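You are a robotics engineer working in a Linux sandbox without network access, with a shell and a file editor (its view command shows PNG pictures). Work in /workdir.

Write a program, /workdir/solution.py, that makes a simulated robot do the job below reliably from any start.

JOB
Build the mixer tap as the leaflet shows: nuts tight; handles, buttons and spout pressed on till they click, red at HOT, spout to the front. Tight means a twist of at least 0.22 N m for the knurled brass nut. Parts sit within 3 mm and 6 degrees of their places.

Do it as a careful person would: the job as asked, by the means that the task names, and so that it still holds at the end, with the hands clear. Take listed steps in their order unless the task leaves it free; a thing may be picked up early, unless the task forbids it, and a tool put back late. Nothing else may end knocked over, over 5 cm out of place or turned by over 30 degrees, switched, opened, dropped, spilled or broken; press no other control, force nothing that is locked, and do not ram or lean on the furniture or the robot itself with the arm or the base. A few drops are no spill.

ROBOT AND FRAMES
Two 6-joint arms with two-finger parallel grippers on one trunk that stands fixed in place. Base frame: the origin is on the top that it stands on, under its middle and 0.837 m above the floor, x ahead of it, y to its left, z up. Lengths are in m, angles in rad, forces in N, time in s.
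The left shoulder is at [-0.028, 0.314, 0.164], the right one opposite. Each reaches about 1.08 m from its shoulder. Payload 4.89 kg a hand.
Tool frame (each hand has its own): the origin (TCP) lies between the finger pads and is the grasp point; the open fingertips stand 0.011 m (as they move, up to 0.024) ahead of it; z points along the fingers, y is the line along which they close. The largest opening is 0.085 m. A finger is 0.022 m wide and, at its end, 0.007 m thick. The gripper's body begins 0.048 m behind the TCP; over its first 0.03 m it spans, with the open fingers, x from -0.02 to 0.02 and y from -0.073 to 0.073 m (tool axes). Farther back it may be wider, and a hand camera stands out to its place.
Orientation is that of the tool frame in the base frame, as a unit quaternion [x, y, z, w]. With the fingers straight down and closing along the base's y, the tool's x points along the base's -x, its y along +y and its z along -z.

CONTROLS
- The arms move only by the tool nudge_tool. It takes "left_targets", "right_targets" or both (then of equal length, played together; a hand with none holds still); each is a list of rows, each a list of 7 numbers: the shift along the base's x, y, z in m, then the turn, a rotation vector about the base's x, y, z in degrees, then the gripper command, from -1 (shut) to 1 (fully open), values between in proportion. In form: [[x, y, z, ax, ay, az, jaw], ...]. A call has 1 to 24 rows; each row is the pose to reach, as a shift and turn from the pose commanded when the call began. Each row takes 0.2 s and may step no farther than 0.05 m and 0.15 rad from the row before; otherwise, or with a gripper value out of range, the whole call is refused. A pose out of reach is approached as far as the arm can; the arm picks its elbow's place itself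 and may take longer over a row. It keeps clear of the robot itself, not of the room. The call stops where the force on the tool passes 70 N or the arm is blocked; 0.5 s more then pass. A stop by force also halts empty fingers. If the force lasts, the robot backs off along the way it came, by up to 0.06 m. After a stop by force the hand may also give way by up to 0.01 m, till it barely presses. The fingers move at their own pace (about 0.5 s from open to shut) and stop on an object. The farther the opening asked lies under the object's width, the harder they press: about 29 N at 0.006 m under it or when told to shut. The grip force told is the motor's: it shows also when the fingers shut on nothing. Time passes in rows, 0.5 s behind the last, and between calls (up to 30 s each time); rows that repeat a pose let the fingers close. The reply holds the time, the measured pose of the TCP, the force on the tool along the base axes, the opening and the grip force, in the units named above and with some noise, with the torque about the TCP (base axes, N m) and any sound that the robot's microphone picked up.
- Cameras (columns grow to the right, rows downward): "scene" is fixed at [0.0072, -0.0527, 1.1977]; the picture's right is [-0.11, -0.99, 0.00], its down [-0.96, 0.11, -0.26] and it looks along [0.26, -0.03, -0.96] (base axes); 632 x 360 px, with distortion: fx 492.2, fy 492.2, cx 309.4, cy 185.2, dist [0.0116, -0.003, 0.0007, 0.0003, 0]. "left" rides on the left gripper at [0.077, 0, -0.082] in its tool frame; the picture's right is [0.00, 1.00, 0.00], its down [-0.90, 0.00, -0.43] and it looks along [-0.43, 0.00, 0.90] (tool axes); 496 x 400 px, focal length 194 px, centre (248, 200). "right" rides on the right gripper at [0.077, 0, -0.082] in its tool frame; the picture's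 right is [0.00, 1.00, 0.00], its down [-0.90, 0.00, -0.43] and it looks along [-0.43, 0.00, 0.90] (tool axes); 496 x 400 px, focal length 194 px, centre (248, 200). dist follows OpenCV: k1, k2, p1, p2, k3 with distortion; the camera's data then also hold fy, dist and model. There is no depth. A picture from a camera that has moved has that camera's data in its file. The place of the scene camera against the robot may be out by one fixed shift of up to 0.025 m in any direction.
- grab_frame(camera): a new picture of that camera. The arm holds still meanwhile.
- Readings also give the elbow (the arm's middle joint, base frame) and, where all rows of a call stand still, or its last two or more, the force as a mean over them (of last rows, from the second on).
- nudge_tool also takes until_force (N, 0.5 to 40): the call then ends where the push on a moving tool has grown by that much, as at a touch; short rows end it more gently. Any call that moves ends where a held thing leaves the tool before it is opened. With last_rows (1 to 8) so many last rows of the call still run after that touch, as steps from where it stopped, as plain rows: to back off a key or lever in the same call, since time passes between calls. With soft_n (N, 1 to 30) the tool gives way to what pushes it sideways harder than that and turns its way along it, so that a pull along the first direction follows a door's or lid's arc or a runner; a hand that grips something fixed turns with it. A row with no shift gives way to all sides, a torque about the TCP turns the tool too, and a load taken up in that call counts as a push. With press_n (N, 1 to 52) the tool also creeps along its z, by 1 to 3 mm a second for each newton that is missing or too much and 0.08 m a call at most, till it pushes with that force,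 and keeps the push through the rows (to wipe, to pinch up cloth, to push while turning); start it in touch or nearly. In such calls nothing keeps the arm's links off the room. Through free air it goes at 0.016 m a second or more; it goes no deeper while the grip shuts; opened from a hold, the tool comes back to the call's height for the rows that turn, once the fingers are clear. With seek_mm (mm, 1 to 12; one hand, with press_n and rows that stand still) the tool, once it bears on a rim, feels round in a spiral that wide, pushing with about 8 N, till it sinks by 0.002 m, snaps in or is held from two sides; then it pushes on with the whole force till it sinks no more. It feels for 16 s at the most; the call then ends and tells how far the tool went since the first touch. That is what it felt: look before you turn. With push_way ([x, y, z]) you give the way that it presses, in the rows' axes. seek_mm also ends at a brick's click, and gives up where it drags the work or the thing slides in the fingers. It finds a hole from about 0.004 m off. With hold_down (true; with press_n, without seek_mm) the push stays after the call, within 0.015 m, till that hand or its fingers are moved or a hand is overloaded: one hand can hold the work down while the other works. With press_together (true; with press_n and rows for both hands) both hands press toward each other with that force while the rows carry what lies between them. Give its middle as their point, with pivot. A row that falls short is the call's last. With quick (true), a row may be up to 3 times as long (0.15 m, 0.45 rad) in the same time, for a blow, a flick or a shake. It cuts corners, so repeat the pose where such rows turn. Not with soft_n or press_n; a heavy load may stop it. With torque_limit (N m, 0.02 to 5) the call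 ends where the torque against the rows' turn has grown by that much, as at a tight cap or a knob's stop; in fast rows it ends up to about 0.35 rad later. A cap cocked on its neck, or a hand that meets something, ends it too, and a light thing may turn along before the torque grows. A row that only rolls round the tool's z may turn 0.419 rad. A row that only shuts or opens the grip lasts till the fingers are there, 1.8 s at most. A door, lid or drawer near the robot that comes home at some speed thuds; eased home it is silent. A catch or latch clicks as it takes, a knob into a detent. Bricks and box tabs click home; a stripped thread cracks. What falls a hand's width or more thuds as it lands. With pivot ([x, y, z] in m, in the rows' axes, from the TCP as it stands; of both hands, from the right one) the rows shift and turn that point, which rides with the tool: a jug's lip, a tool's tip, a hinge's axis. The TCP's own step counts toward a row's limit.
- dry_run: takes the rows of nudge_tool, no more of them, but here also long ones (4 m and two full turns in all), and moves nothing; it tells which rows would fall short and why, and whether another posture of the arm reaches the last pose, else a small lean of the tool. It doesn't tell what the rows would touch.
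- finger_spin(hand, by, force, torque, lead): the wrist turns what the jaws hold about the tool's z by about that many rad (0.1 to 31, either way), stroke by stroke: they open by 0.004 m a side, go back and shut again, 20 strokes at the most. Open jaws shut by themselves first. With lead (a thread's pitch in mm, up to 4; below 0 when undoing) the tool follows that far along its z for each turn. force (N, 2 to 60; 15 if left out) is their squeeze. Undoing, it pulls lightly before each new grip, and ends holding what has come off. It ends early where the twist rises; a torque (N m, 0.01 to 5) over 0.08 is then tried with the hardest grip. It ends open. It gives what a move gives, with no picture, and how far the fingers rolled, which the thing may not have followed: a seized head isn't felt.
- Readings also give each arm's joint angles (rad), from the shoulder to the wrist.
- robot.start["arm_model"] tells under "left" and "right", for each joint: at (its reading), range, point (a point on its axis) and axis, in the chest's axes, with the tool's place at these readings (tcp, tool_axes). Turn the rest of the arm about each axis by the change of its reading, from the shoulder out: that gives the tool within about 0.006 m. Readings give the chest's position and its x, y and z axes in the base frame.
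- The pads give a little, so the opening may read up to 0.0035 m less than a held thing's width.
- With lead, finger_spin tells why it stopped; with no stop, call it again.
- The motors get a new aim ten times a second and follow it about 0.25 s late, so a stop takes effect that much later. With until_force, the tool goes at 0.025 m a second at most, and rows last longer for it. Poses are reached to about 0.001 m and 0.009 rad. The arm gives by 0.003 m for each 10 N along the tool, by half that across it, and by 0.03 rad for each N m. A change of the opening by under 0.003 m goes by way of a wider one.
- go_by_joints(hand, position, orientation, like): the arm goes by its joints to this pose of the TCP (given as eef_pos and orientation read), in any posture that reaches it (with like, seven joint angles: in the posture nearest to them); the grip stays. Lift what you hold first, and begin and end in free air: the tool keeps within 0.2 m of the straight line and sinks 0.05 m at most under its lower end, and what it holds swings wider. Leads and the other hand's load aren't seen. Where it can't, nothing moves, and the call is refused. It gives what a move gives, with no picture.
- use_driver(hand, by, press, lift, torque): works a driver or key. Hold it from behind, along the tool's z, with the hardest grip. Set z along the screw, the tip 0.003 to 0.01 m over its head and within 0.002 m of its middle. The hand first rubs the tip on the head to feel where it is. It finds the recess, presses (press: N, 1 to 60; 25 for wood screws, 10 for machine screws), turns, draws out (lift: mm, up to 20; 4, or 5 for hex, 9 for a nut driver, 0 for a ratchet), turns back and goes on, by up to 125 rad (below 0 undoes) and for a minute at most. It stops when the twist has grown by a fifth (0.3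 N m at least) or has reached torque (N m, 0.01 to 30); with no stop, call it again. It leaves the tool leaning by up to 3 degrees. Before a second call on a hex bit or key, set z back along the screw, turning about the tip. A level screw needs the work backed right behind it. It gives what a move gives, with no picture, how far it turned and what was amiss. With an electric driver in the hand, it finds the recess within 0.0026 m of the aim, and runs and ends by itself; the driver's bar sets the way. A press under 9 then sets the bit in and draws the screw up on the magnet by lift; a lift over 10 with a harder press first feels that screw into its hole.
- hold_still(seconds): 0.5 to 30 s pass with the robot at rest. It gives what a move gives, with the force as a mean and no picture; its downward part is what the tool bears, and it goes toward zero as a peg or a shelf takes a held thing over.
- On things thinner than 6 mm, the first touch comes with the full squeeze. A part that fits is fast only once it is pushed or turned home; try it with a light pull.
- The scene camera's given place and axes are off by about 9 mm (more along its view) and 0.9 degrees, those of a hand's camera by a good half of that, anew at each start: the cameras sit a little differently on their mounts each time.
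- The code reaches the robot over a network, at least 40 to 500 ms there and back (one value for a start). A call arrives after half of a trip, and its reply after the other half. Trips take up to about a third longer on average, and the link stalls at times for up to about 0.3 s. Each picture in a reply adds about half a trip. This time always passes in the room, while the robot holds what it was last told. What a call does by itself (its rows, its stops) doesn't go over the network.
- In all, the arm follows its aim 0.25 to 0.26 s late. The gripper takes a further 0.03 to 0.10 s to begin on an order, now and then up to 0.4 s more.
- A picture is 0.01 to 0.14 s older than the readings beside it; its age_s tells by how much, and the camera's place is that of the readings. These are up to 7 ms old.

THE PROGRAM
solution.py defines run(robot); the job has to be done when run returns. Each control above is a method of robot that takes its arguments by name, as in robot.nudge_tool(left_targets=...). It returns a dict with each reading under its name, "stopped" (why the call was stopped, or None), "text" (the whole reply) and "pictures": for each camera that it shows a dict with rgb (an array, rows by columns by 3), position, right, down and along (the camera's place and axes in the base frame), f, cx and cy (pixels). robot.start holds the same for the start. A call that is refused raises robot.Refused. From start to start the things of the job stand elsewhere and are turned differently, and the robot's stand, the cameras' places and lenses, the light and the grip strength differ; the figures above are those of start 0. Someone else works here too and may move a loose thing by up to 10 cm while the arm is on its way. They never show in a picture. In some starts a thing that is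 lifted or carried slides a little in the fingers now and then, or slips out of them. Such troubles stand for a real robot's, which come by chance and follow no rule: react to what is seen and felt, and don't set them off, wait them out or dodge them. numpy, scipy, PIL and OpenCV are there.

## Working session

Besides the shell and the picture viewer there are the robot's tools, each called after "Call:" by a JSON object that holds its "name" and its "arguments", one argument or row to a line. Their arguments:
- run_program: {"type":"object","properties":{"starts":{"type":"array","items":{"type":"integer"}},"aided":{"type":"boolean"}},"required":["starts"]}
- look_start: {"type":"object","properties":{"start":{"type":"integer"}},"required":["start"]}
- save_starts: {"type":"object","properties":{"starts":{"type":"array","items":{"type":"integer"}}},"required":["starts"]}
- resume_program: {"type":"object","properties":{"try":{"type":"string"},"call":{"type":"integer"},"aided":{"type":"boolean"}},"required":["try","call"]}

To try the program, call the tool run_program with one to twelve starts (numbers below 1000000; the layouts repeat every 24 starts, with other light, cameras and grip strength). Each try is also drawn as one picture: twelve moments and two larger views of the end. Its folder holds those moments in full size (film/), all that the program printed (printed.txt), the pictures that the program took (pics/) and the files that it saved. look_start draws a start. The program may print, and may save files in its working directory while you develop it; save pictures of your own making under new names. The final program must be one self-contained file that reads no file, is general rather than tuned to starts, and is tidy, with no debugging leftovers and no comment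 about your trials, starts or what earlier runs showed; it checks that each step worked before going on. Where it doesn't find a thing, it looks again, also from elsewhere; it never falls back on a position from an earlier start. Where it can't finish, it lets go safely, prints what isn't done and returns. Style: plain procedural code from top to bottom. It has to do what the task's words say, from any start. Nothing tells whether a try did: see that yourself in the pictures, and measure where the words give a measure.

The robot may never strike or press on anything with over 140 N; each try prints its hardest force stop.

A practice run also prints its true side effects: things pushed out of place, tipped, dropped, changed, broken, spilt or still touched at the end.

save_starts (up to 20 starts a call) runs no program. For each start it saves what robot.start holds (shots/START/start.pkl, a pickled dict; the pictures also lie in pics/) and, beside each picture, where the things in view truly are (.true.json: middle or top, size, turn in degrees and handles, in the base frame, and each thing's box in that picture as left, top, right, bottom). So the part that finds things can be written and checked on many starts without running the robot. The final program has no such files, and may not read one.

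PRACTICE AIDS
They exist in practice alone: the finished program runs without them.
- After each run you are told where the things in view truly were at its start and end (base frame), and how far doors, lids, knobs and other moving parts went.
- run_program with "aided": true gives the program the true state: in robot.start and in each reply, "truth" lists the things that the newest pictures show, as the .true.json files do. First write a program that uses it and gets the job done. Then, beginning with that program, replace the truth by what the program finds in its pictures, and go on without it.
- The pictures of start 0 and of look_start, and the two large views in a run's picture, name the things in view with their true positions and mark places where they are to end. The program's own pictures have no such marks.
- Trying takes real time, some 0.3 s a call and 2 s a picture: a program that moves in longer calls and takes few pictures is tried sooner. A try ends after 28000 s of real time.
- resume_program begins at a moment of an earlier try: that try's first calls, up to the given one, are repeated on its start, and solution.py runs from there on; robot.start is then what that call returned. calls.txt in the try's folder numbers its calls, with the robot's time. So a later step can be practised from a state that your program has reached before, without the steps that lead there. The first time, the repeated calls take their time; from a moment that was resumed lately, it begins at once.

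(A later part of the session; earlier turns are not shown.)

```bash
cd /workdir && cat src/e_move.py src/f_cam.py src/g_fit.py
```

```text
# ---------------------------------------------------------------- moving

PARKED = {"left": joints_for("left", np.array([0.27, 0.33, 0.28]), pointing(-90 * DEG)),
          "right": np.array([-2.9, 0.1, 1.5, 1.6, np.pi / 2, 0])}


def call(name, **arguments):
    reply = getattr(now.robot, name)(**arguments)
    if "left_eef_pos" in reply:
        now.reading = reply
    return reply


def pose_of(hand):
    return np.array(now.reading[hand + "_eef_pos"]), Rotation.from_quat(now.reading[hand + "_orientation"]).as_matrix()


def joints_of(hand):
    return np.delete(now.reading[hand + "_joint angles"], 2)


def width_of(hand):
    return float(np.clip(now.reading[hand + "_grip_width"], 0, FULL_OPENING))


def held_part(hand):
    tcp, tool = pose_of(hand)
    return shifted(now.load, tcp, tool)


def rows_for(hand, path):
    start, axes = now.aim[hand]
    jaw = now.jaw[hand] / FULL_OPENING * 2 - 1
    return {hand + "_targets": [np.concatenate([tcp - start, turn_between(axes, tool) / DEG, [jaw]]).tolist() for tcp, tool in path]}


def play(hand, path, **options):
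    """Takes the tool through these poses. Tells whether it came to the last one."""
    while path:
        near = list(itertools.takewhile(lambda pose: length(turn_between(now.aim[hand][1], pose[1])) < 1.9, path[:24]))
        reply = call("nudge_tool", **rows_for(hand, near), **options)
        tcp, tool = pose_of(hand)
        arrived = not reply["stopped"] and length(tcp - near[-1][0]) < 0.006 and length(turn_between(tool, near[-1][1])) < 0.06
        now.aim[hand] = near[-1] if arrived and "press_n" not in options else (tcp, tool)
        now.clicked |= any(word in str(reply.get("heard")) for word in ("snap", "click"))
        if now.load and width_of(hand) < now.held_width * 0.5:
            raise Trouble("it slipped out of the fingers")
        if not arrived:
            return False
        path = path[len(near):]
    return True


def straight(hand, tcp, tool=None, step=0.04, **options):
    start, axes = now.aim[hand]
    twist = np.zeros(3) if tool is None else turn_between(axes, tool)
    count = max(1, int(np.ceil(max(length(tcp - start) / step, length(twist) / 0.12))))
    return play(hand, [(start + (tcp - start) * k / count, turn(twist * k / count) @ axes) for k in range(1, count + 1)], **options)


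def stay(hand, rows=1, **options):
    return play(hand, [now.aim[hand]] * rows, **options)


def set_jaw(hand, width):
    now.jaw[hand] = min(width, FULL_OPENING)
    stay(hand, 2)


def between(hand, stops, step, turn_step):
    """Postures from stop to stop, evenly by the joints, with the tool going no more than a step each time."""
    postures = [stops[0]]
    for start, end in zip(stops, stops[1:]):
        tcp, tool = tool_pose(hand, np.linspace(start, end, 9))
        turns = Rotation.from_matrix(tool[1:] @ tool[:-1].transpose(0, 2, 1)).magnitude()
        count = int(np.ceil(8 * max(length(np.diff(tcp, axis=0)).max() / step, turns.max() / turn_step) - 0.02))
        postures += list(np.linspace(start, end, count + 1)[1:])
    return np.array(postures)


def lowest_clear(hand, tcp, tool):
    """The lowest place, at or over this one, from which the hand can travel; else the one with the most room."""
    places = tcp + np.arange(0, 0.24, 0.008)[:, None] * UP
    postures = joints_for(hand, places, np.broadcast_to(tool, (len(places), 3, 3)))
    postures = postures[np.cumsum(np.isnan(postures[:, 0])) == 0]
    return places[np.minimum(travel_gap(hand, postures), TRAVEL_GAP).argmax()] if len(postures) else tcp


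def route(hand, start, goal):
    """Postures to pass on a clear way from the start to the goal, as low as may be."""
    def raised(joints, height):
        tcp, tool = tool_pose(hand, joints)
        higher = joints_for(hand, tcp + max(0, height - tcp[2]) * UP, tool)
        return joints if np.isnan(higher[0]) else higher

    needed = min(TRAVEL_GAP, *travel_gap(hand, np.array([start, goal]))) - 0.003
    lowest, chance = min(tool_pose(hand, joints)[0][2] for joints in (start, goal)), np.random.default_rng(0)
    for attempt in range(120):
        height, aside = lowest + 0.025 * attempt, 0
        if attempt > 9:
            height, aside = chance.uniform(lowest, 0.34), chance.normal(0, [0.2, 0.15, 0.2, 0.2, 0.1, 0.6])
        ends = [raised(joints, height) for joints in (start, goal)]
        middle = raised(np.clip((ends[0] + ends[1]) / 2 + aside, JOINT_LOW + 0.01, JOINT_HIGH - 0.01), height)
        stops = [start, ends[0], middle, ends[1], goal]
        if all(travel_gap(hand, between(hand, stops, step, step * 9)).min() >= needed for step in (0.05, 0.013)):
            return stops
    raise Trouble(f"there is no clear way for the {hand} arm")


def lift_clear(hand):
    tcp, tool = now.aim[hand]
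    top = lowest_clear(hand, tcp, tool)
    if top[2] > tcp[2]:
        straight(hand, top, step=0.025)


def travel(hand, goal):
    lift_clear(hand)
    start = joints_for(hand, *now.aim[hand])
    stops = route(hand, joints_of(hand) if np.isnan(start[0]) else start, goal)
    if not play(hand, list(zip(*tool_pose(hand, between(hand, stops, 0.044, 0.12)[1:])))):
        raise Trouble(f"the {hand} arm was held up on its way")


def go(hand, tcp, tool):
    """Takes the hand to this pose, or as near over it as it can travel."""
    if now.busy != hand:
        park(other(hand))
        now.busy = hand
    top = lowest_clear(hand, tcp, tool)
    goal = joints_for(hand, top, tool)
    if np.isnan(goal[0]):
        raise Trouble(f"the {hand} arm does not reach that far")
    travel(hand, goal)


def bring(hand, point, goal, **options):
    """Shifts the hand so that a point of the tool frame comes to the goal, making up for how far the arm is off its aim."""
    tcp, tool = pose_of(hand)
    return straight(hand, now.aim[hand][0] + goal - tcp - tool @ point, **options)


def come_down(hand, point, goals):
    """Lowers a point of the tool frame to each goal in turn, feeling for things in the way."""
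    for goal in goals:
        if not bring(hand, point, goal, step=0.004, until_force=5):
            raise Trouble("something is in the way of the hand")


def park(hand):
    goal = PARKED[hand].copy()
    if hand == "right":
        goal[5] = np.clip(joints_of(hand)[5], -2.5, 2.5)
    if abs(joints_of(hand) - goal).max() > 0.1:
        travel(hand, goal)


# ---------------------------------------------------------------- pictures

def make_view(hand, picture, tcp, tool, width, robot_balls):
    """A hand camera's picture with its colour planes, their slopes and the hand's pose."""
    logs = cv2.GaussianBlur(np.log(picture["rgb"].astype(np.float32) + 10), (0, 0), 0.6)
    red, green, blue = cv2.split(logs)
    planes = cv2.merge([(red + green + blue) / 3, 1.5 * (red - green), 1.5 * (green - blue)])
    axes = Rotation.from_matrix(np.column_stack([picture[k] for k in ("right", "down", "along")])).as_matrix()
    place = np.array(picture["position"])
    return SimpleNamespace(planes=planes, du=cv2.Sobel(planes, -1, 1, 0, scale=1 / 8), dv=cv2.Sobel(planes, -1, 0, 1, scale=1 / 8),
                           f=picture["f"], centre=np.array([picture["cx"], picture["cy"]]) - 0.5, given=(place, axes),
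                           place=place, axes=axes, tcp=tcp, tool=tool, width=width, robot=robot_balls, hand=hand,
                           held=[], cells=None, edges=None)


def correct_view(view, mount):
    place, axes = view.given
    view.place, view.axes = place + axes @ mount[:3] * MM, axes @ turn(mount[3:] * DEG)
    return view


def project(view, points):
    local = (points - view.place) @ view.axes
    return view.centre + view.f * local[..., :2] / np.maximum(local[..., 2:], 0.01)


def rays(view, pixels):
    flat = (pixels - view.centre) / view.f
    return np.concatenate([flat, np.ones_like(flat[..., :1])], -1) @ view.axes.T


def sample(image, pixels):
    grid = pixels.reshape(-1, pixels.shape[-2], 2).astype(np.float32)
    values = cv2.remap(image, grid, None, cv2.INTER_LINEAR, borderMode=cv2.BORDER_REPLICATE)
    return values.reshape(pixels.shape[:-1] + image.shape[2:])


def in_sight(view, points, margin=MM):
    """Which points lie in the picture and are not hidden by the robot."""
    pixels = project(view, points)
    clear = ((pixels > 2) & (pixels < np.array(view.planes.shape[1::-1]) - 3)).all(-1)
    eye, way = (view.place - view.tcp) @ view.tool, (points - view.place) @ view.tool + 1e-9
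    low, high = (corners[:6] for corners in hand_boxes(view.width))
    for mirror in ([1, 1, 1], [1, -1, 1]):
        a, b = (((corners * mirror - eye) / way[..., None, :]) for corners in (low - margin, high + margin))
        enter, leave = np.minimum(a, b).max(-1), np.maximum(a, b).min(-1)
        clear &= ~((enter < leave) & (enter < 1) & (leave > 0)).any(-1)
    centres, radii = view.robot[:, :3] - view.place, view.robot[:, 3]
    passing = unit(points - view.place) @ centres.T
    hit = (dot(centres, centres) - passing ** 2 < radii ** 2) & (passing > 0) & (passing < length(points - view.place)[..., None])
    return clear & ~hit.any(-1)


def keypoints(view):
    grey = view.planes[..., 0]
    grey = np.clip(128 + 170 * (grey - cv2.GaussianBlur(grey, (0, 0), 12)), 0, 255).astype(np.uint8)
    points, marks = cv2.SIFT_create(2000, contrastThreshold=0.02, enable_precise_upscale=True).detectAndCompute(grey, None)
    pixels = np.array([p.pt for p in points])
    keep = in_sight(view, view.place + rays(view, pixels), 0.006)
    flat = np.column_stack([(pixels - view.centre) / view.f, np.ones(len(pixels))])
    return flat[keep], np.sqrt(marks / marks.sum(1, keepdims=True))[keep]


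def calibrate(views):
    """How a hand camera really sits (mm, degrees), how unsure that is (mm), and the points it matched in the room."""
    found = [keypoints(view) for view in views]
    pairs = [(i, j, found[i][0][a.queryIdx], found[j][0][a.trainIdx])
             for i, j in itertools.combinations(range(len(views)), 2)
             for a, b in cv2.BFMatcher().knnMatch(found[i][1], found[j][1], k=2) if a.distance < 0.8 * b.distance]
    first, second, flat_a, flat_b = (np.array(column) for column in zip(*pairs))
    places, axes = (np.array([view.given[k] for view in views]) for k in (0, 1))

    def meet(mount):
        """How far (px) the two rays of each match miss each other, where they meet, how far off, and px per m of depth."""
        eyes, looks = places + axes @ mount[:3] * MM, axes @ turn(mount[3:] * DEG)
        a, b = np.einsum("nij,nj->ni", looks[first], flat_a), np.einsum("nij,nj->ni", looks[second], flat_b)
        base, normal = eyes[second] - eyes[first], np.cross(a, b)
        s, t = (dot(np.cross(base, way), normal) / dot(normal, normal) for way in (b, a))
        points, scale = (eyes[first] + a * s[:, None] + eyes[second] + b * t[:, None]) / 2, views[0].f / np.hypot(s, t)
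        return dot(base, unit(normal)) * scale, points, np.minimum(s, t), length(normal) * scale

    def misfit(mount, good, on_top):
        gaps, points, _, parallax = meet(mount)
        return np.concatenate([gaps[good], 0.7 * (points[:, 2] * parallax)[on_top], mount[:3] * 0.02, mount[3:] * 0.1])

    mount = np.zeros(6)
    for gate, soft in ((15, 4), (4, 1), (1.5, 0.3), (1, 0.2)):
        gaps, points, depth, parallax = meet(mount)
        good = (abs(gaps) < gate) & (depth > 0.07) & (depth < 0.7) & (points[:, 2] > -0.03)
        on_top = good & (points[:, 0] < 0.13) & (abs(points[:, 2]) < 0.004) & (gate < 2)
        result = least_squares(misfit, mount, loss="cauchy", f_scale=soft, args=(good, on_top))
        mount = result.x
    doubt = 0.2 * np.sqrt(np.diag(np.linalg.inv(result.jac.T @ result.jac)))[:3].max()
    gaps, points, depth, parallax = meet(mount)
    return mount, doubt, points[good & (abs(gaps) < 0.5) & (parallax > 120)]


def take_view(hand):
    picture = call("grab_frame", camera=hand)["pictures"][hand]
    arms = [with_radius(arm_balls(arm_chain(side, joints_of(side))[0]), ARM_BALLS[:, 2] - 0.004) for side in (hand, other(hand))]
    robot_balls = np.vstack([arms[0][~WRIST], arms[1], trunk_balls()[:11] - [0, 0, 0, 0.016]])
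    view = correct_view(make_view(hand, picture, *pose_of(hand), width_of(hand), robot_balls), now.mount[hand])
    view.held = [held_part(hand)] if now.load else []
    return view


# ---------------------------------------------------------------- fitting outlines to pictures

def hidden_by(part, points, eye):
    """Which points the part hides from the eye."""
    way, size = unit(eye - points), part.shape.size
    passing = dot(middle_of(part) - points, way)
    near = (length(points + way * passing[:, None] - middle_of(part)) < size) & (passing > -size)
    hidden = np.zeros(len(points), bool)
    if near.any() and part.kind != "tray":
        steps = np.maximum(passing[near, None] + np.arange(-size, size, 0.001 + size / 40), 0.0015)
        march = points[near, None] + way[near, None] * steps[..., None]
        hidden[near] = inside(part.shape, (march - part.origin) @ part.axes, 0.6 * MM).any(1)
    return hidden


def edge_lines(view, part):
    """The lines in space along which a part may show an edge in this view."""
    lines = []
    for piece in part.shape.pieces:
        points = part.origin + (piece[:, None, :1] * ring(1, 0) + piece[:, None, 1:] * UP).reshape(-1, 3) @ part.axes.T
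        hull = cv2.convexHull(project(view, points).astype(np.float32), returnPoints=False)[:, 0]
        lines.append(points[[*hull, hull[0]]])
    lines += [part.origin + np.vstack([loop, loop[:1]]) @ part.axes.T for loop in part.shape.loops]
    for a, b, radius in part.shape.rods:
        a, b = part.origin + part.axes @ a, part.origin + part.axes @ b
        sight = unit((a + b) / 2 - view.place)
        if length(b - a) < MM:
            lines.append(a + ring(radius, 0, 24)[[*range(24), 0]] @ frame_about(sight).T)
        else:
            lines += [np.array([a, b]) + side * radius * unit(np.cross(sight, b - a)) for side in (1, -1)]
    return lines


def outline(view, parts, others=(), rough=False):
    """Points on the edges that the parts show in this view, with the edges' normals in the picture; if rough, also some hidden ones."""
    points, steps = [], []
    for line in (line for part in parts for line in edge_lines(view, part)):
        way = np.concatenate([[0], np.cumsum(length(np.diff(project(view, line), axis=0)))])
        at = np.linspace(0, way[-1], int(np.clip(way[-1] / 2.5, min(len(line), 8), 90)) + 1)
        even = np.column_stack([np.interp(at, way, column) for column in line.T])
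        points.append((even[1:] + even[:-1]) / 2)
        steps.append(np.diff(even, axis=0))
    points, steps = np.vstack(points), np.vstack(steps)
    keep = np.ones(len(points), bool) if rough else in_sight(view, points)
    for part in [] if rough and parts[0].shape.rods else [*parts, *others]:
        keep[keep] = ~hidden_by(part, points[keep], view.place)
    along = unit(project(view, points + steps / 2) - project(view, points - steps / 2))
    return points[keep], along[keep, ::-1] * [1, -1]


def edge_evidence(views, parts, others, pivot, reach):
    """How clearly an edge shows at each offset (px) from each outline point, and how a shift or turn moves the point."""
    offsets = np.arange(-reach, reach + 0.1, 0.5)
    others = [part for part in others if length(middle_of(part) - pivot) < parts[0].shape.size + part.shape.size + 0.06]
    profiles, slopes = [np.zeros((0, len(offsets)))], [np.zeros((0, 6))]
    for view in views:
        points, normals = outline(view, parts, [*others, *view.held])
        if len(points):
            pixels = project(view, points)
            across = pixels[:, None] + normals[:, None] * offsets[:, None]
            du, dv, nu, nv = sample(view.du, across), sample(view.dv, across), normals[:, :1, None], normals[:, 1:, None]
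            profiles.append(np.maximum(length(du * nu + dv * nv) - 1.5 * length(dv * nu - du * nv), 0))
            shift = np.column_stack([dot(project(view, points + way * 1e-4) - pixels, normals) * 1e4 for way in np.eye(3)])
            slopes.append(np.column_stack([shift, np.cross(points - pivot, shift)]))
    return offsets, np.vstack(profiles), np.vstack(slopes)


def slide(views, parts, ways, reach, others=()):
    """The parts, shifted along the ways by up to the reach to where their outlines lie best on edges."""
    pivot = middle_of(parts[0])
    scale = views[0].f / min(length(view.place - pivot) for view in views)
    steps = np.linspace(-reach, reach, 2 * int(np.clip(reach * scale * 1.3, 2, 14 if len(ways) < 3 else 6)) + 1)
    shifts = np.array(list(itertools.product(steps, repeat=len(ways)))) @ np.array(ways)
    offsets, profiles, slopes = edge_evidence(views, parts, others, pivot, np.ceil(1.7 * reach * scale) + 2)
    if len(profiles) < 12:
        return parts
    index = np.clip(np.rint((shifts @ slopes[:, :3].T - offsets[0]) * 2).astype(int), 0, len(offsets) - 1)
    scores = (profiles / (profiles + 0.05))[np.arange(len(profiles)), index].mean(1)
    return [shifted(part, shifts[scores.argmax()]) for part in parts]


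def fit(views, parts, ways, hinges=(), others=(), blurs=(1.5, 1.0, 0.7), about=None):
    """The parts, moved as one along the ways and about the hinges till their outlines lie on edges, and how well they do."""
    freedoms = np.array([[*way * MM, 0, 0, 0] for way in ways] + [[0, 0, 0, *hinge * 0.03] for hinge in hinges])
    for blur in blurs:
        pivot = middle_of(parts[0]) if about is None else about
        offsets, profiles, slopes = edge_evidence(views, parts, others, pivot, np.ceil(3 * blur) + 1)
        if len(profiles) < 12:
            return parts, 0.0
        slopes, amount = slopes @ freedoms.T, np.zeros(len(freedoms))
        weights = (profiles / (profiles.max(1, keepdims=True) + 0.03)) ** 2
        for _ in range(12):
            pull = weights * np.exp(-0.5 * ((offsets - (slopes @ amount)[:, None]) / blur) ** 2)
            amount = np.linalg.solve(slopes.T @ (slopes * pull.sum(1)[:, None]) + 0.02 * np.eye(len(amount)), slopes.T @ (pull @ offsets))
        twist = amount @ freedoms
        parts = [shifted(part, twist[:3], turn(twist[3:]), pivot) for part in parts]
    clarity = (profiles * (abs(offsets - (slopes @ amount)[:, None]) <= 0.75)).max(1)
    return parts, (clarity / (clarity + 0.05)).mean()
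```

```bash
cd /workdir && cat src/h_find.py src/i_look.py
```

```text
# ---------------------------------------------------------------- finding things

# Poses of each hand for looking over the whole top: x, y, z, yaw and lean (degrees).
LOOKOUTS = {"right": [(0.31, -0.54, 0.21, -170, 0), (0.37, -0.43, 0.22, -100, 0), (0.48, -0.38, 0.22, -45, -5), (0.47, -0.54, 0.22, 15, -10),
                      (0.36, -0.53, 0.22, 70, -10), (0.42, -0.26, 0.22, 0, 0), (0.43, -0.12, 0.23, 45, 10), (0.33, -0.04, 0.21, 100, -15),
                      (0.27, -0.12, 0.2, 170, 25), (0.3, -0.28, 0.21, 160, 0)],
            "left": [(0.28, 0.06, 0.21, 30, -15), (0.43, 0.03, 0.23, -20, 10), (0.4, -0.16, 0.22, -60, 0), (0.26, -0.3, 0.2, -90, 10),
                     (0.27, -0.2, 0.2, -160, 0), (0.25, 0.02, 0.2, -175, 25), (0.32, -0.05, 0.21, -110, -15)]}


CELLS = np.array([[(x, y, 0.0) for y in np.arange(-0.72, 0.27, 0.003)] for x in np.arange(0.05, 0.68, 0.003)])

# Colours against the counter's (brightness, red over green, green over blue) and how far they stray.
BRASS, CHROME = ((-0.7, 0.35, 1.35), (0.9, 0.25, 0.5)), ((-0.4, -0.05, -0.05), (0.9, 0.3, 0.45))
COLOURS = {"seal": ((-0.6, 1.13, 0.33), (0.9, 0.25, 0.25)), "red button": ((-0.6, 1.8, -0.05), (0.9, 0.35, 0.25)),
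           "blue button": ((-0.4, -0.72, -1.15), (0.9, 0.28, 0.3)), "nut": BRASS, "cartridge": BRASS,
           "collar": ((-1.3, -0.03, -0.08), (0.6, 0.2, 0.3)), "tray": ((-0.5, -0.37, -0.58), (0.7, 0.15, 0.2)),
           "plate": ((-0.75, -0.08, -0.15), (0.5, 0.12, 0.15)), "red dot": ((-0.5, 1.5, 0), (0.8, 0.45, 0.3))}

# How each kind of part may rest, likeliest first: its tilt and the step between the headings to try (degrees).
RESTS = {"seal": [(0, 360), (90, 36)], "red button": [(0, 360), (180, 360), (90, 30)], "blue button": [(0, 360), (180, 360), (90, 30)],
         "nut": [(0, 360), (25, 45), (180, 360), (90, 30)], "cartridge": [(0, 360), (101, 15), (78, 15)],
         "collar": [(0, 360), (25, 45), (90, 36)], "riser": [(0, 360), (93, 8)], "spout": [(0, 10), (90, 10), (-90, 10)],
         "handle": [(0, 52), (35, 15), (160, 15)], "spring": [(0, 360), (90, 24)], "cover": [(0, 360), (20, 45), (180, 360), (105, 30)]}
ON_PEDESTALS = ("seal", "red button", "blue button")
LEAST_LIKENESS = {"seal": (0.6, 0.4), "red button": (0.6, 0.3), "blue button": (0.5, 0.25), "nut": (0.58, 0.3), "cartridge": (0.45, 0.35),
                  "collar": (0.55, 0.25), "riser": (0.46, 0.35), "spout": (0.45, 0.5), "handle": (0.39, 0.6), "spring": (0.44, 0.65),
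                  "cover": (0.42, 0.7)}  # of a part's edges and of its colour


def look_over(hand):
    views = []
    for *tcp, yaw, lean in LOOKOUTS[hand]:
        go(hand, np.array(tcp), pointing(yaw * DEG, lean * DEG))
        views.append(take_view(hand))
    return views


def likeness(view, colours, kind):
    mean, stray = np.float32(COLOURS.get(kind, CHROME))
    return np.exp(-0.5 * (((colours - now.tint[view.hand] - mean) / stray) ** 2).sum(-1))


def worth(view, points):
    """How much a view tells about these places."""
    return in_sight(view, points, 0.003) * np.clip(1 - (length(points - view.place) / 0.6) ** 2, 0, 1)


def cell_worth(view):
    if view.cells is None:
        view.cells = cv2.resize(worth(view, CELLS[::4, ::4] + 0.015 * UP), CELLS.shape[1::-1])
    return view.cells


def best_views(views, place, count=6):
    worths = [worth(view, place[None])[0] for view in views]
    return [views[k] for k in np.argsort(worths)[::-1][:count] if worths[k] > 0]


def counter_tint(views):
    return np.median(np.vstack([sample(view.planes, project(view, CELLS))[(cell_worth(view) > 0.5) & (CELLS[..., 0] < 0.5)]
                                for view in views]), 0)


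def colour_map(views, kind, height):
    """For each cell, how much of this colour the views see at that height over it."""
    total = sum(cell_worth(view) * likeness(view, sample(view.planes, project(view, CELLS + height * UP)), kind) for view in views)
    return total / (sum(cell_worth(view) for view in views) + 0.15)


def at_cells(image, points):
    return sample(image.astype(np.float32), (points[..., 1::-1] - CELLS[0, 0, 1::-1]) / 0.003)


def peaks(image, count, apart=0.02):
    rows, columns = np.nonzero((image == maximum_filter(image, int(apart / 0.003) * 2 + 1)) & (image > 0))
    order = np.argsort(-image[rows, columns])[:count]
    return list(zip(rows[order], columns[order]))


def find_leaflet(points):
    """The block behind the leaflet's face, from the points matched on it."""
    face = points[(points[:, 0] > 0.42) & (points[:, 2] > 0.012)]
    feet = face[:, 0] - face[:, 2] * np.tan(LEAFLET_LEAN)
    if len(face) < 20:
        return now.leaflet
    foot = feet[(abs(feet[:, None] - feet) < 0.003).sum(1).argmax()]
    low, high = np.percentile(face[abs(feet - foot) < 0.004, 1], [1, 99])
    return leaflet_block(np.array([foot, (low + high) / 2, 0]), 2 * LEAFLET_WIDTH - min(high - low + 0.03, LEAFLET_WIDTH))


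def find_tray(views):
    blue = cv2.morphologyEx(np.uint8(colour_map(views, "tray", 0.01) > 0.35), cv2.MORPH_OPEN, np.ones((3, 3)))
    count, labels, sizes, _ = cv2.connectedComponentsWithStats(blue)
    if count < 2:
        raise Trouble("the tray is not to be seen")
    centre, (wide, long), angle = cv2.minAreaRect(np.float32(CELLS[labels == 1 + sizes[1:, 4].argmax()][:, :2]))
    tray = thing("tray", [*centre, 0], turn(UP * wrap((angle + 90 * (wide > long)) * DEG, np.pi)))
    (tray,), score = fit(views, [tray], [EX, EY], [UP], blurs=(4, 2, 1))
    if score < 0.3:
        raise Trouble("the tray is not to be seen")
    return tray


def body_at(centre, axes):
    return [thing("plate", centre, axes)] + [thing("socket", centre + axes[:, 0] * k * SOCKET_SPACING, axes) for k in (-1, 0, 1)]


def find_body(views):
    """The plate, its x from HOT to COLD, and the three sockets; found by the plate's dark face and its two dots."""
    red, blue, dark = (colour_map(views, kind, 0.013) for kind in ("red dot", "blue button", "plate"))
    face = np.array([(x, y, 0) for x in np.linspace(-0.11, 0.11, 12) for y in (-0.05, 0.046)])
    spins = turn(np.arange(0, 360, 1.5)[:, None] * DEG * UP)
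    guesses = []
    for cell in peaks(cv2.GaussianBlur(red, (0, 0), 1.5), 40):
        centres = CELLS[cell] - spins @ RED_DOT
        scores = at_cells(dark, carried(centres, spins, face)).mean(1) * at_cells(blue, carried(centres, spins, ring(0.004, 0, 5) + BLUE_DOT)).mean(1)
        guesses.append((scores.max() * min(red[cell], 0.15), centres[scores.argmax()], spins[scores.argmax()]))
    score, centre, axes = max(guesses, key=lambda guess: guess[0], default=(0, None, None))
    if score > 0.002:
        body, score = fit(best_views(views, centre, 8), body_at(centre, axes), [EX, EY], [UP], blurs=(3, 1.5, 1, 0.7))
    if score < 0.3:
        raise Trouble("the mixer body is not to be seen")
    return body


def on_slab(slab, points):
    return (abs((points - slab.origin) @ slab.axes)[..., :2] < slab.shape.slab[:2]).all(-1)


def ground_height(points):
    return np.maximum(*(on_slab(slab, points) * slab.shape.slab[2] for slab in (now.tray, now.tap[0])))


def edge_maps(view):
    """For twelve directions, how much clearer than usual thereabouts an edge lies at or beside each pixel."""
    if view.edges is None:
        uu, uv, vv = dot(view.du, view.du), dot(view.du, view.dv), dot(view.dv, view.dv)
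        maps = []
        for c, s, _ in np.float32(ring(1, 0, 24)[:12]):
            across = np.maximum(c * c * uu + 2 * c * s * uv + s * s * vv, 0)
            edge = np.maximum(np.sqrt(across) - 1.5 * np.sqrt(np.maximum(uu + vv - across, 0)), 0)
            maps.append(cv2.dilate(edge / (edge + 0.05), np.ones((3, 3))))
        view.edges = np.int8(100 * (np.array(maps) - 0.6 * cv2.GaussianBlur(np.mean(maps, 0), (0, 0), 4)))
    return view.edges


def edge_map(views, part, where, heights):
    """For the cells where it may be, how well the part's outline lies on edges with its middle over the cell."""
    total, weight = np.zeros(where.shape), np.full(where.shape, 0.3)
    rows, columns = np.nonzero(where)
    tiles = rows // 40 * 100 + columns // 40
    for tile in np.unique(tiles):
        cells = rows[tiles == tile], columns[tiles == tile]
        places = CELLS[cells] + heights[cells][:, None] * UP
        centre = places.mean(0)
        for view in sorted(views, key=lambda view: -cell_worth(view)[cells].mean())[:5]:
            points, normals = outline(view, [shifted(part, centre - level(middle_of(part)))], rough=True)
            pick = np.linspace(0, len(points) - 1, min(len(points), 48)).astype(int)
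            local = np.float32((points[pick] - centre) @ view.axes) + np.float32((places - view.place) @ view.axes)[:, None]
            u, v = (np.rint(view.centre[k] + view.f * local[..., k] / np.maximum(local[..., 2], 0.01)).astype(int) for k in (0, 1))
            maps, bins = edge_maps(view), np.rint(bearing(normals[pick]) / np.pi * 12).astype(int) % 12
            total[cells] += cell_worth(view)[cells] * maps[bins, np.clip(v, 0, maps.shape[1] - 1), np.clip(u, 0, maps.shape[2] - 1)].mean(1)
            weight[cells] += cell_worth(view)[cells]
    return total / weight / 100


def resting(kind, tilt, yaw):
    """A part at rest on the counter with this tilt; a tilted handle leans on two of its arms."""
    axes = turn(UP * yaw) @ turn(EX * tilt) @ turn(UP * np.pi / 4 * (kind == "handle"))
    balls = balls_of([thing(kind, np.zeros(3), axes)])
    return thing(kind, -UP * (balls[:, 2] - balls[:, 3]).min(), axes)


def colour_match(views, part):
    points = balls_of([part])[:, :3]
    if is_round(part):
        points += 0.25 * (middle_of(part) - points)
    seen = [likeness(view, sample(view.planes, project(view, points)[None])[0], part.kind)[in_sight(view, points)] for view in views]
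    return np.concatenate(seen + [[0]]).mean()


def is_round(part):
    return not part.shape.rods


def measure(views, part, others, blurs=(2, 1.5, 1, 0.7)):
    """A loose part's pose by the views and how well that fits them; upright and on its support where that fits as well."""
    spins = [] if is_round(part) else [part.axes[:, 2]]
    (free,), score = fit(views, [part], [EX, EY, UP], [*part.axes.T[:2], *spins], others, blurs)
    choices = [(score - 0.04, free)]
    if min(tilt_of(part.axes), tilt_of(free.axes)) < 20 * DEG:
        axes = turn(UP * bearing(free.axes[:, 0])) if spins else np.eye(3)
        origin = level(middle_of(free) - axes @ part.shape.middle)
        ground = ground_height(origin)
        for height in {ground, ground * (1.9 if part.kind in ON_PEDESTALS else 1)}:
            (upright,), score = fit(views, [thing(part.kind, origin + height * UP, axes)], [EX, EY], [UP] * len(spins), others, blurs[-3:])
            choices.append((score, upright))
    score, part = max(choices, key=lambda choice: choice[0])
    return part, score


def overlap(part, others):
    """Whether the part would reach into any of the others."""
    points = balls_of([part])[:, :3]
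    points = np.vstack([points, (points + middle_of(part)) / 2])
    return any(inside(other.shape, (points - other.origin) @ other.axes, 0.0015).mean() > 0.04 for other in others)


def sureness(views, part, score):
    """Over 1 where the edges and the colour speak for the part, and it rests on something; upside down is less likely."""
    edges, colour = LEAST_LIKENESS[part.kind]
    balls = balls_of([part])
    clearance = np.percentile(balls[:, 2] - balls[:, 3] - ground_height(balls[:, :3]), 2)
    odds = (clearance > -0.0045) * (0.9 if tilt_of(part.axes) > 125 * DEG else 1)
    return odds * score / edges * min(1, colour_match(views, part) / colour) ** 2


def candidates(views, kind, count, where, tilt, yaws):
    """Likely poses of parts that rest with this tilt and one of these headings, each with its sureness."""
    heights = ground_height(CELLS) * (1.8 if kind in ON_PEDESTALS else 1)
    poses = [resting(kind, tilt * DEG, yaw) for yaw in yaws]
    maps, found = np.array([edge_map(views, pose, where, heights) for pose in poses]), []
    guesses = [(poses[maps[:, cell[0], cell[1]].argmax()], cell) for cell in peaks(maps.max(0), count + 12, 0.015)]
    guesses = [shifted(pose, CELLS[cell] + heights[cell] * UP - level(middle_of(pose))) for pose, cell in guesses]
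    guesses = [guess for guess in guesses if not overlap(guess, things())
               and colour_match(best_views(views, middle_of(guess)), guess) > 0.5 * LEAST_LIKENESS[kind][1]]
    for guess in guesses[:count + 2]:
        near = best_views(views, middle_of(guess))
        part, score = measure(near, guess, things())
        found.append((sureness(near, part, score), part))
    return found


def find_parts(views, kind, count, where):
    """Up to so many parts of this kind that are not yet known, in these cells."""
    if kind in COLOURS:
        where = where & (maximum_filter(np.max([colour_map(views, kind, height) for height in (0.008, 0.017, 0.026)], 0), 5) > 0.3)
    searches = [(where, tilt, np.arange(0, 360, step) * DEG) for tilt, step in RESTS[kind]]
    if kind in ("riser", "spout", "handle"):
        yaws = {"riser": [0], "spout": range(0, 360, 90), "handle": range(0, 90, 15)}[kind]
        searches.insert(0, (where & on_slab(now.tray, CELLS), 0, bearing(now.tray.axes[:, 0]) + np.array(yaws) * DEG))
    found, doubtful = [], where
    for cells, tilt, yaws in searches:
        found += candidates(views, kind, count, cells & doubtful, tilt, yaws)
        chosen = []
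        for sure, part in sorted(found, key=lambda pair: -pair[0]):
            if sure > 1 and len(chosen) < count and not overlap(part, things() + [part for _, part in chosen]):
                chosen.append((sure, part))
        if len(chosen) == count and chosen[-1][0] > 1.1:
            doubtful = np.any([(length(level(CELLS - middle_of(part))) < 0.025) & (sure < 1.3) for sure, part in chosen], 0)
        if not doubtful.any():
            break
    return [part for _, part in chosen]


# ---------------------------------------------------------------- keeping track of things

def loose(kind):
    return [part for part in now.loose if part.kind == kind]


def missing(kind):
    """How many parts of this kind are still to be fitted and have no known place."""
    wanted = sum(step[0] == kind for step in STEPS)
    return wanted - sum(part.kind == kind for part in things() + [now.load] * bool(now.load))


def moved_with(parts, plate):
    spin = plate.axes @ parts[0].axes.T
    return [shifted(part, plate.origin - parts[0].origin, spin, parts[0].origin) for part in parts]


def refit_tap(views):
    """Follows the tap where it has slid a little. Tells whether it is there."""
    tap = slide(views, now.tap, [EX, EY], 0.005)
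    tap, score = fit(views, tap, [EX, EY], [UP], blurs=(2, 1, 0.7))
    if score > 0.4:
        now.tap = tap
    return score > 0.4


def take_stock(views):
    """Brings the places of the tray, the tap and the loose parts up to date with these views."""
    sight = sum(cell_worth(view) for view in views)
    shown = lambda part: at_cells(sight, middle_of(part)[None])[0] > 1.2
    if not now.tray or shown(now.tray) and fit(views, [now.tray], [EX, EY], [UP], blurs=(1,))[1] < 0.3:
        now.tray = find_tray(views)
    if not now.tap:
        now.tap = find_body(views)
    elif shown(now.tap[0]) and not refit_tap(best_views(views, now.tap[0].origin)):
        now.tap = moved_with(now.tap, find_body(views)[0])
    for part in filter(shown, now.loose):
        now.loose, near = without(now.loose, part), best_views(views, middle_of(part))
        part, score = measure(near, part, things())
        now.loose += [part] * bool(sureness(near, part, score) > 0.95)
    for kind in filter(missing, RESTS):
        now.loose += find_parts(views, kind, missing(kind), (sight > 0.3) & (room_gap(CELLS + 0.01 * UP) > 0))


def survey():
    """Looks over the whole top with both hands' cameras; the first time, also finds how the cameras sit, and the leaflet."""
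    views = {hand: look_over(hand) for hand in ([now.busy] if now.load else ["right", "left"])}
    if not now.tint:
        points = []
        for hand in HANDS:
            now.mount[hand], _, matched = calibrate(views[hand])
            now.tint[hand] = counter_tint([correct_view(view, now.mount[hand]) for view in views[hand]])
            points.append(matched)
        now.leaflet = find_leaflet(np.vstack(points))
    take_stock(sum(views.values(), []))
    now.floor = TRAVEL_FLOOR


def view_from(hand, tcp, tool):
    """A view from this pose, or from as near over it as there is room."""
    go(hand, tcp, tool)
    return take_view(hand)


def views_round(place, count=4):
    """Views of a place from several sides, by whichever hand gets there."""
    views, yaws = [], bearing(now.aim[now.busy][1][:, 0]) + np.pi + np.array([0, 90, 180, 270, 45, 135, 225, 315]) * DEG
    for hand in [now.busy] + [other(now.busy)] * (not now.load):
        for yaw in yaws:
            tcp, tool = level(place) - 0.04 * heading(yaw) + max(0.15, place[2] + 0.08) * UP, pointing(yaw)
            joints = joints_for(hand, tcp, tool)[None]
            if len(views) < count and not np.isnan(joints[0, 0]) and room_for(hand, joints, FULL_OPENING, [])[0] > 0.015:
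                try:
                    views.append(view_from(hand, tcp, tool))
                except Trouble:
                    lift_clear(hand)
    return views


def look_round(place):
    floor, now.floor = now.floor, 0.11
    try:
        take_stock(views_round(place))
    finally:
        now.floor = floor
```

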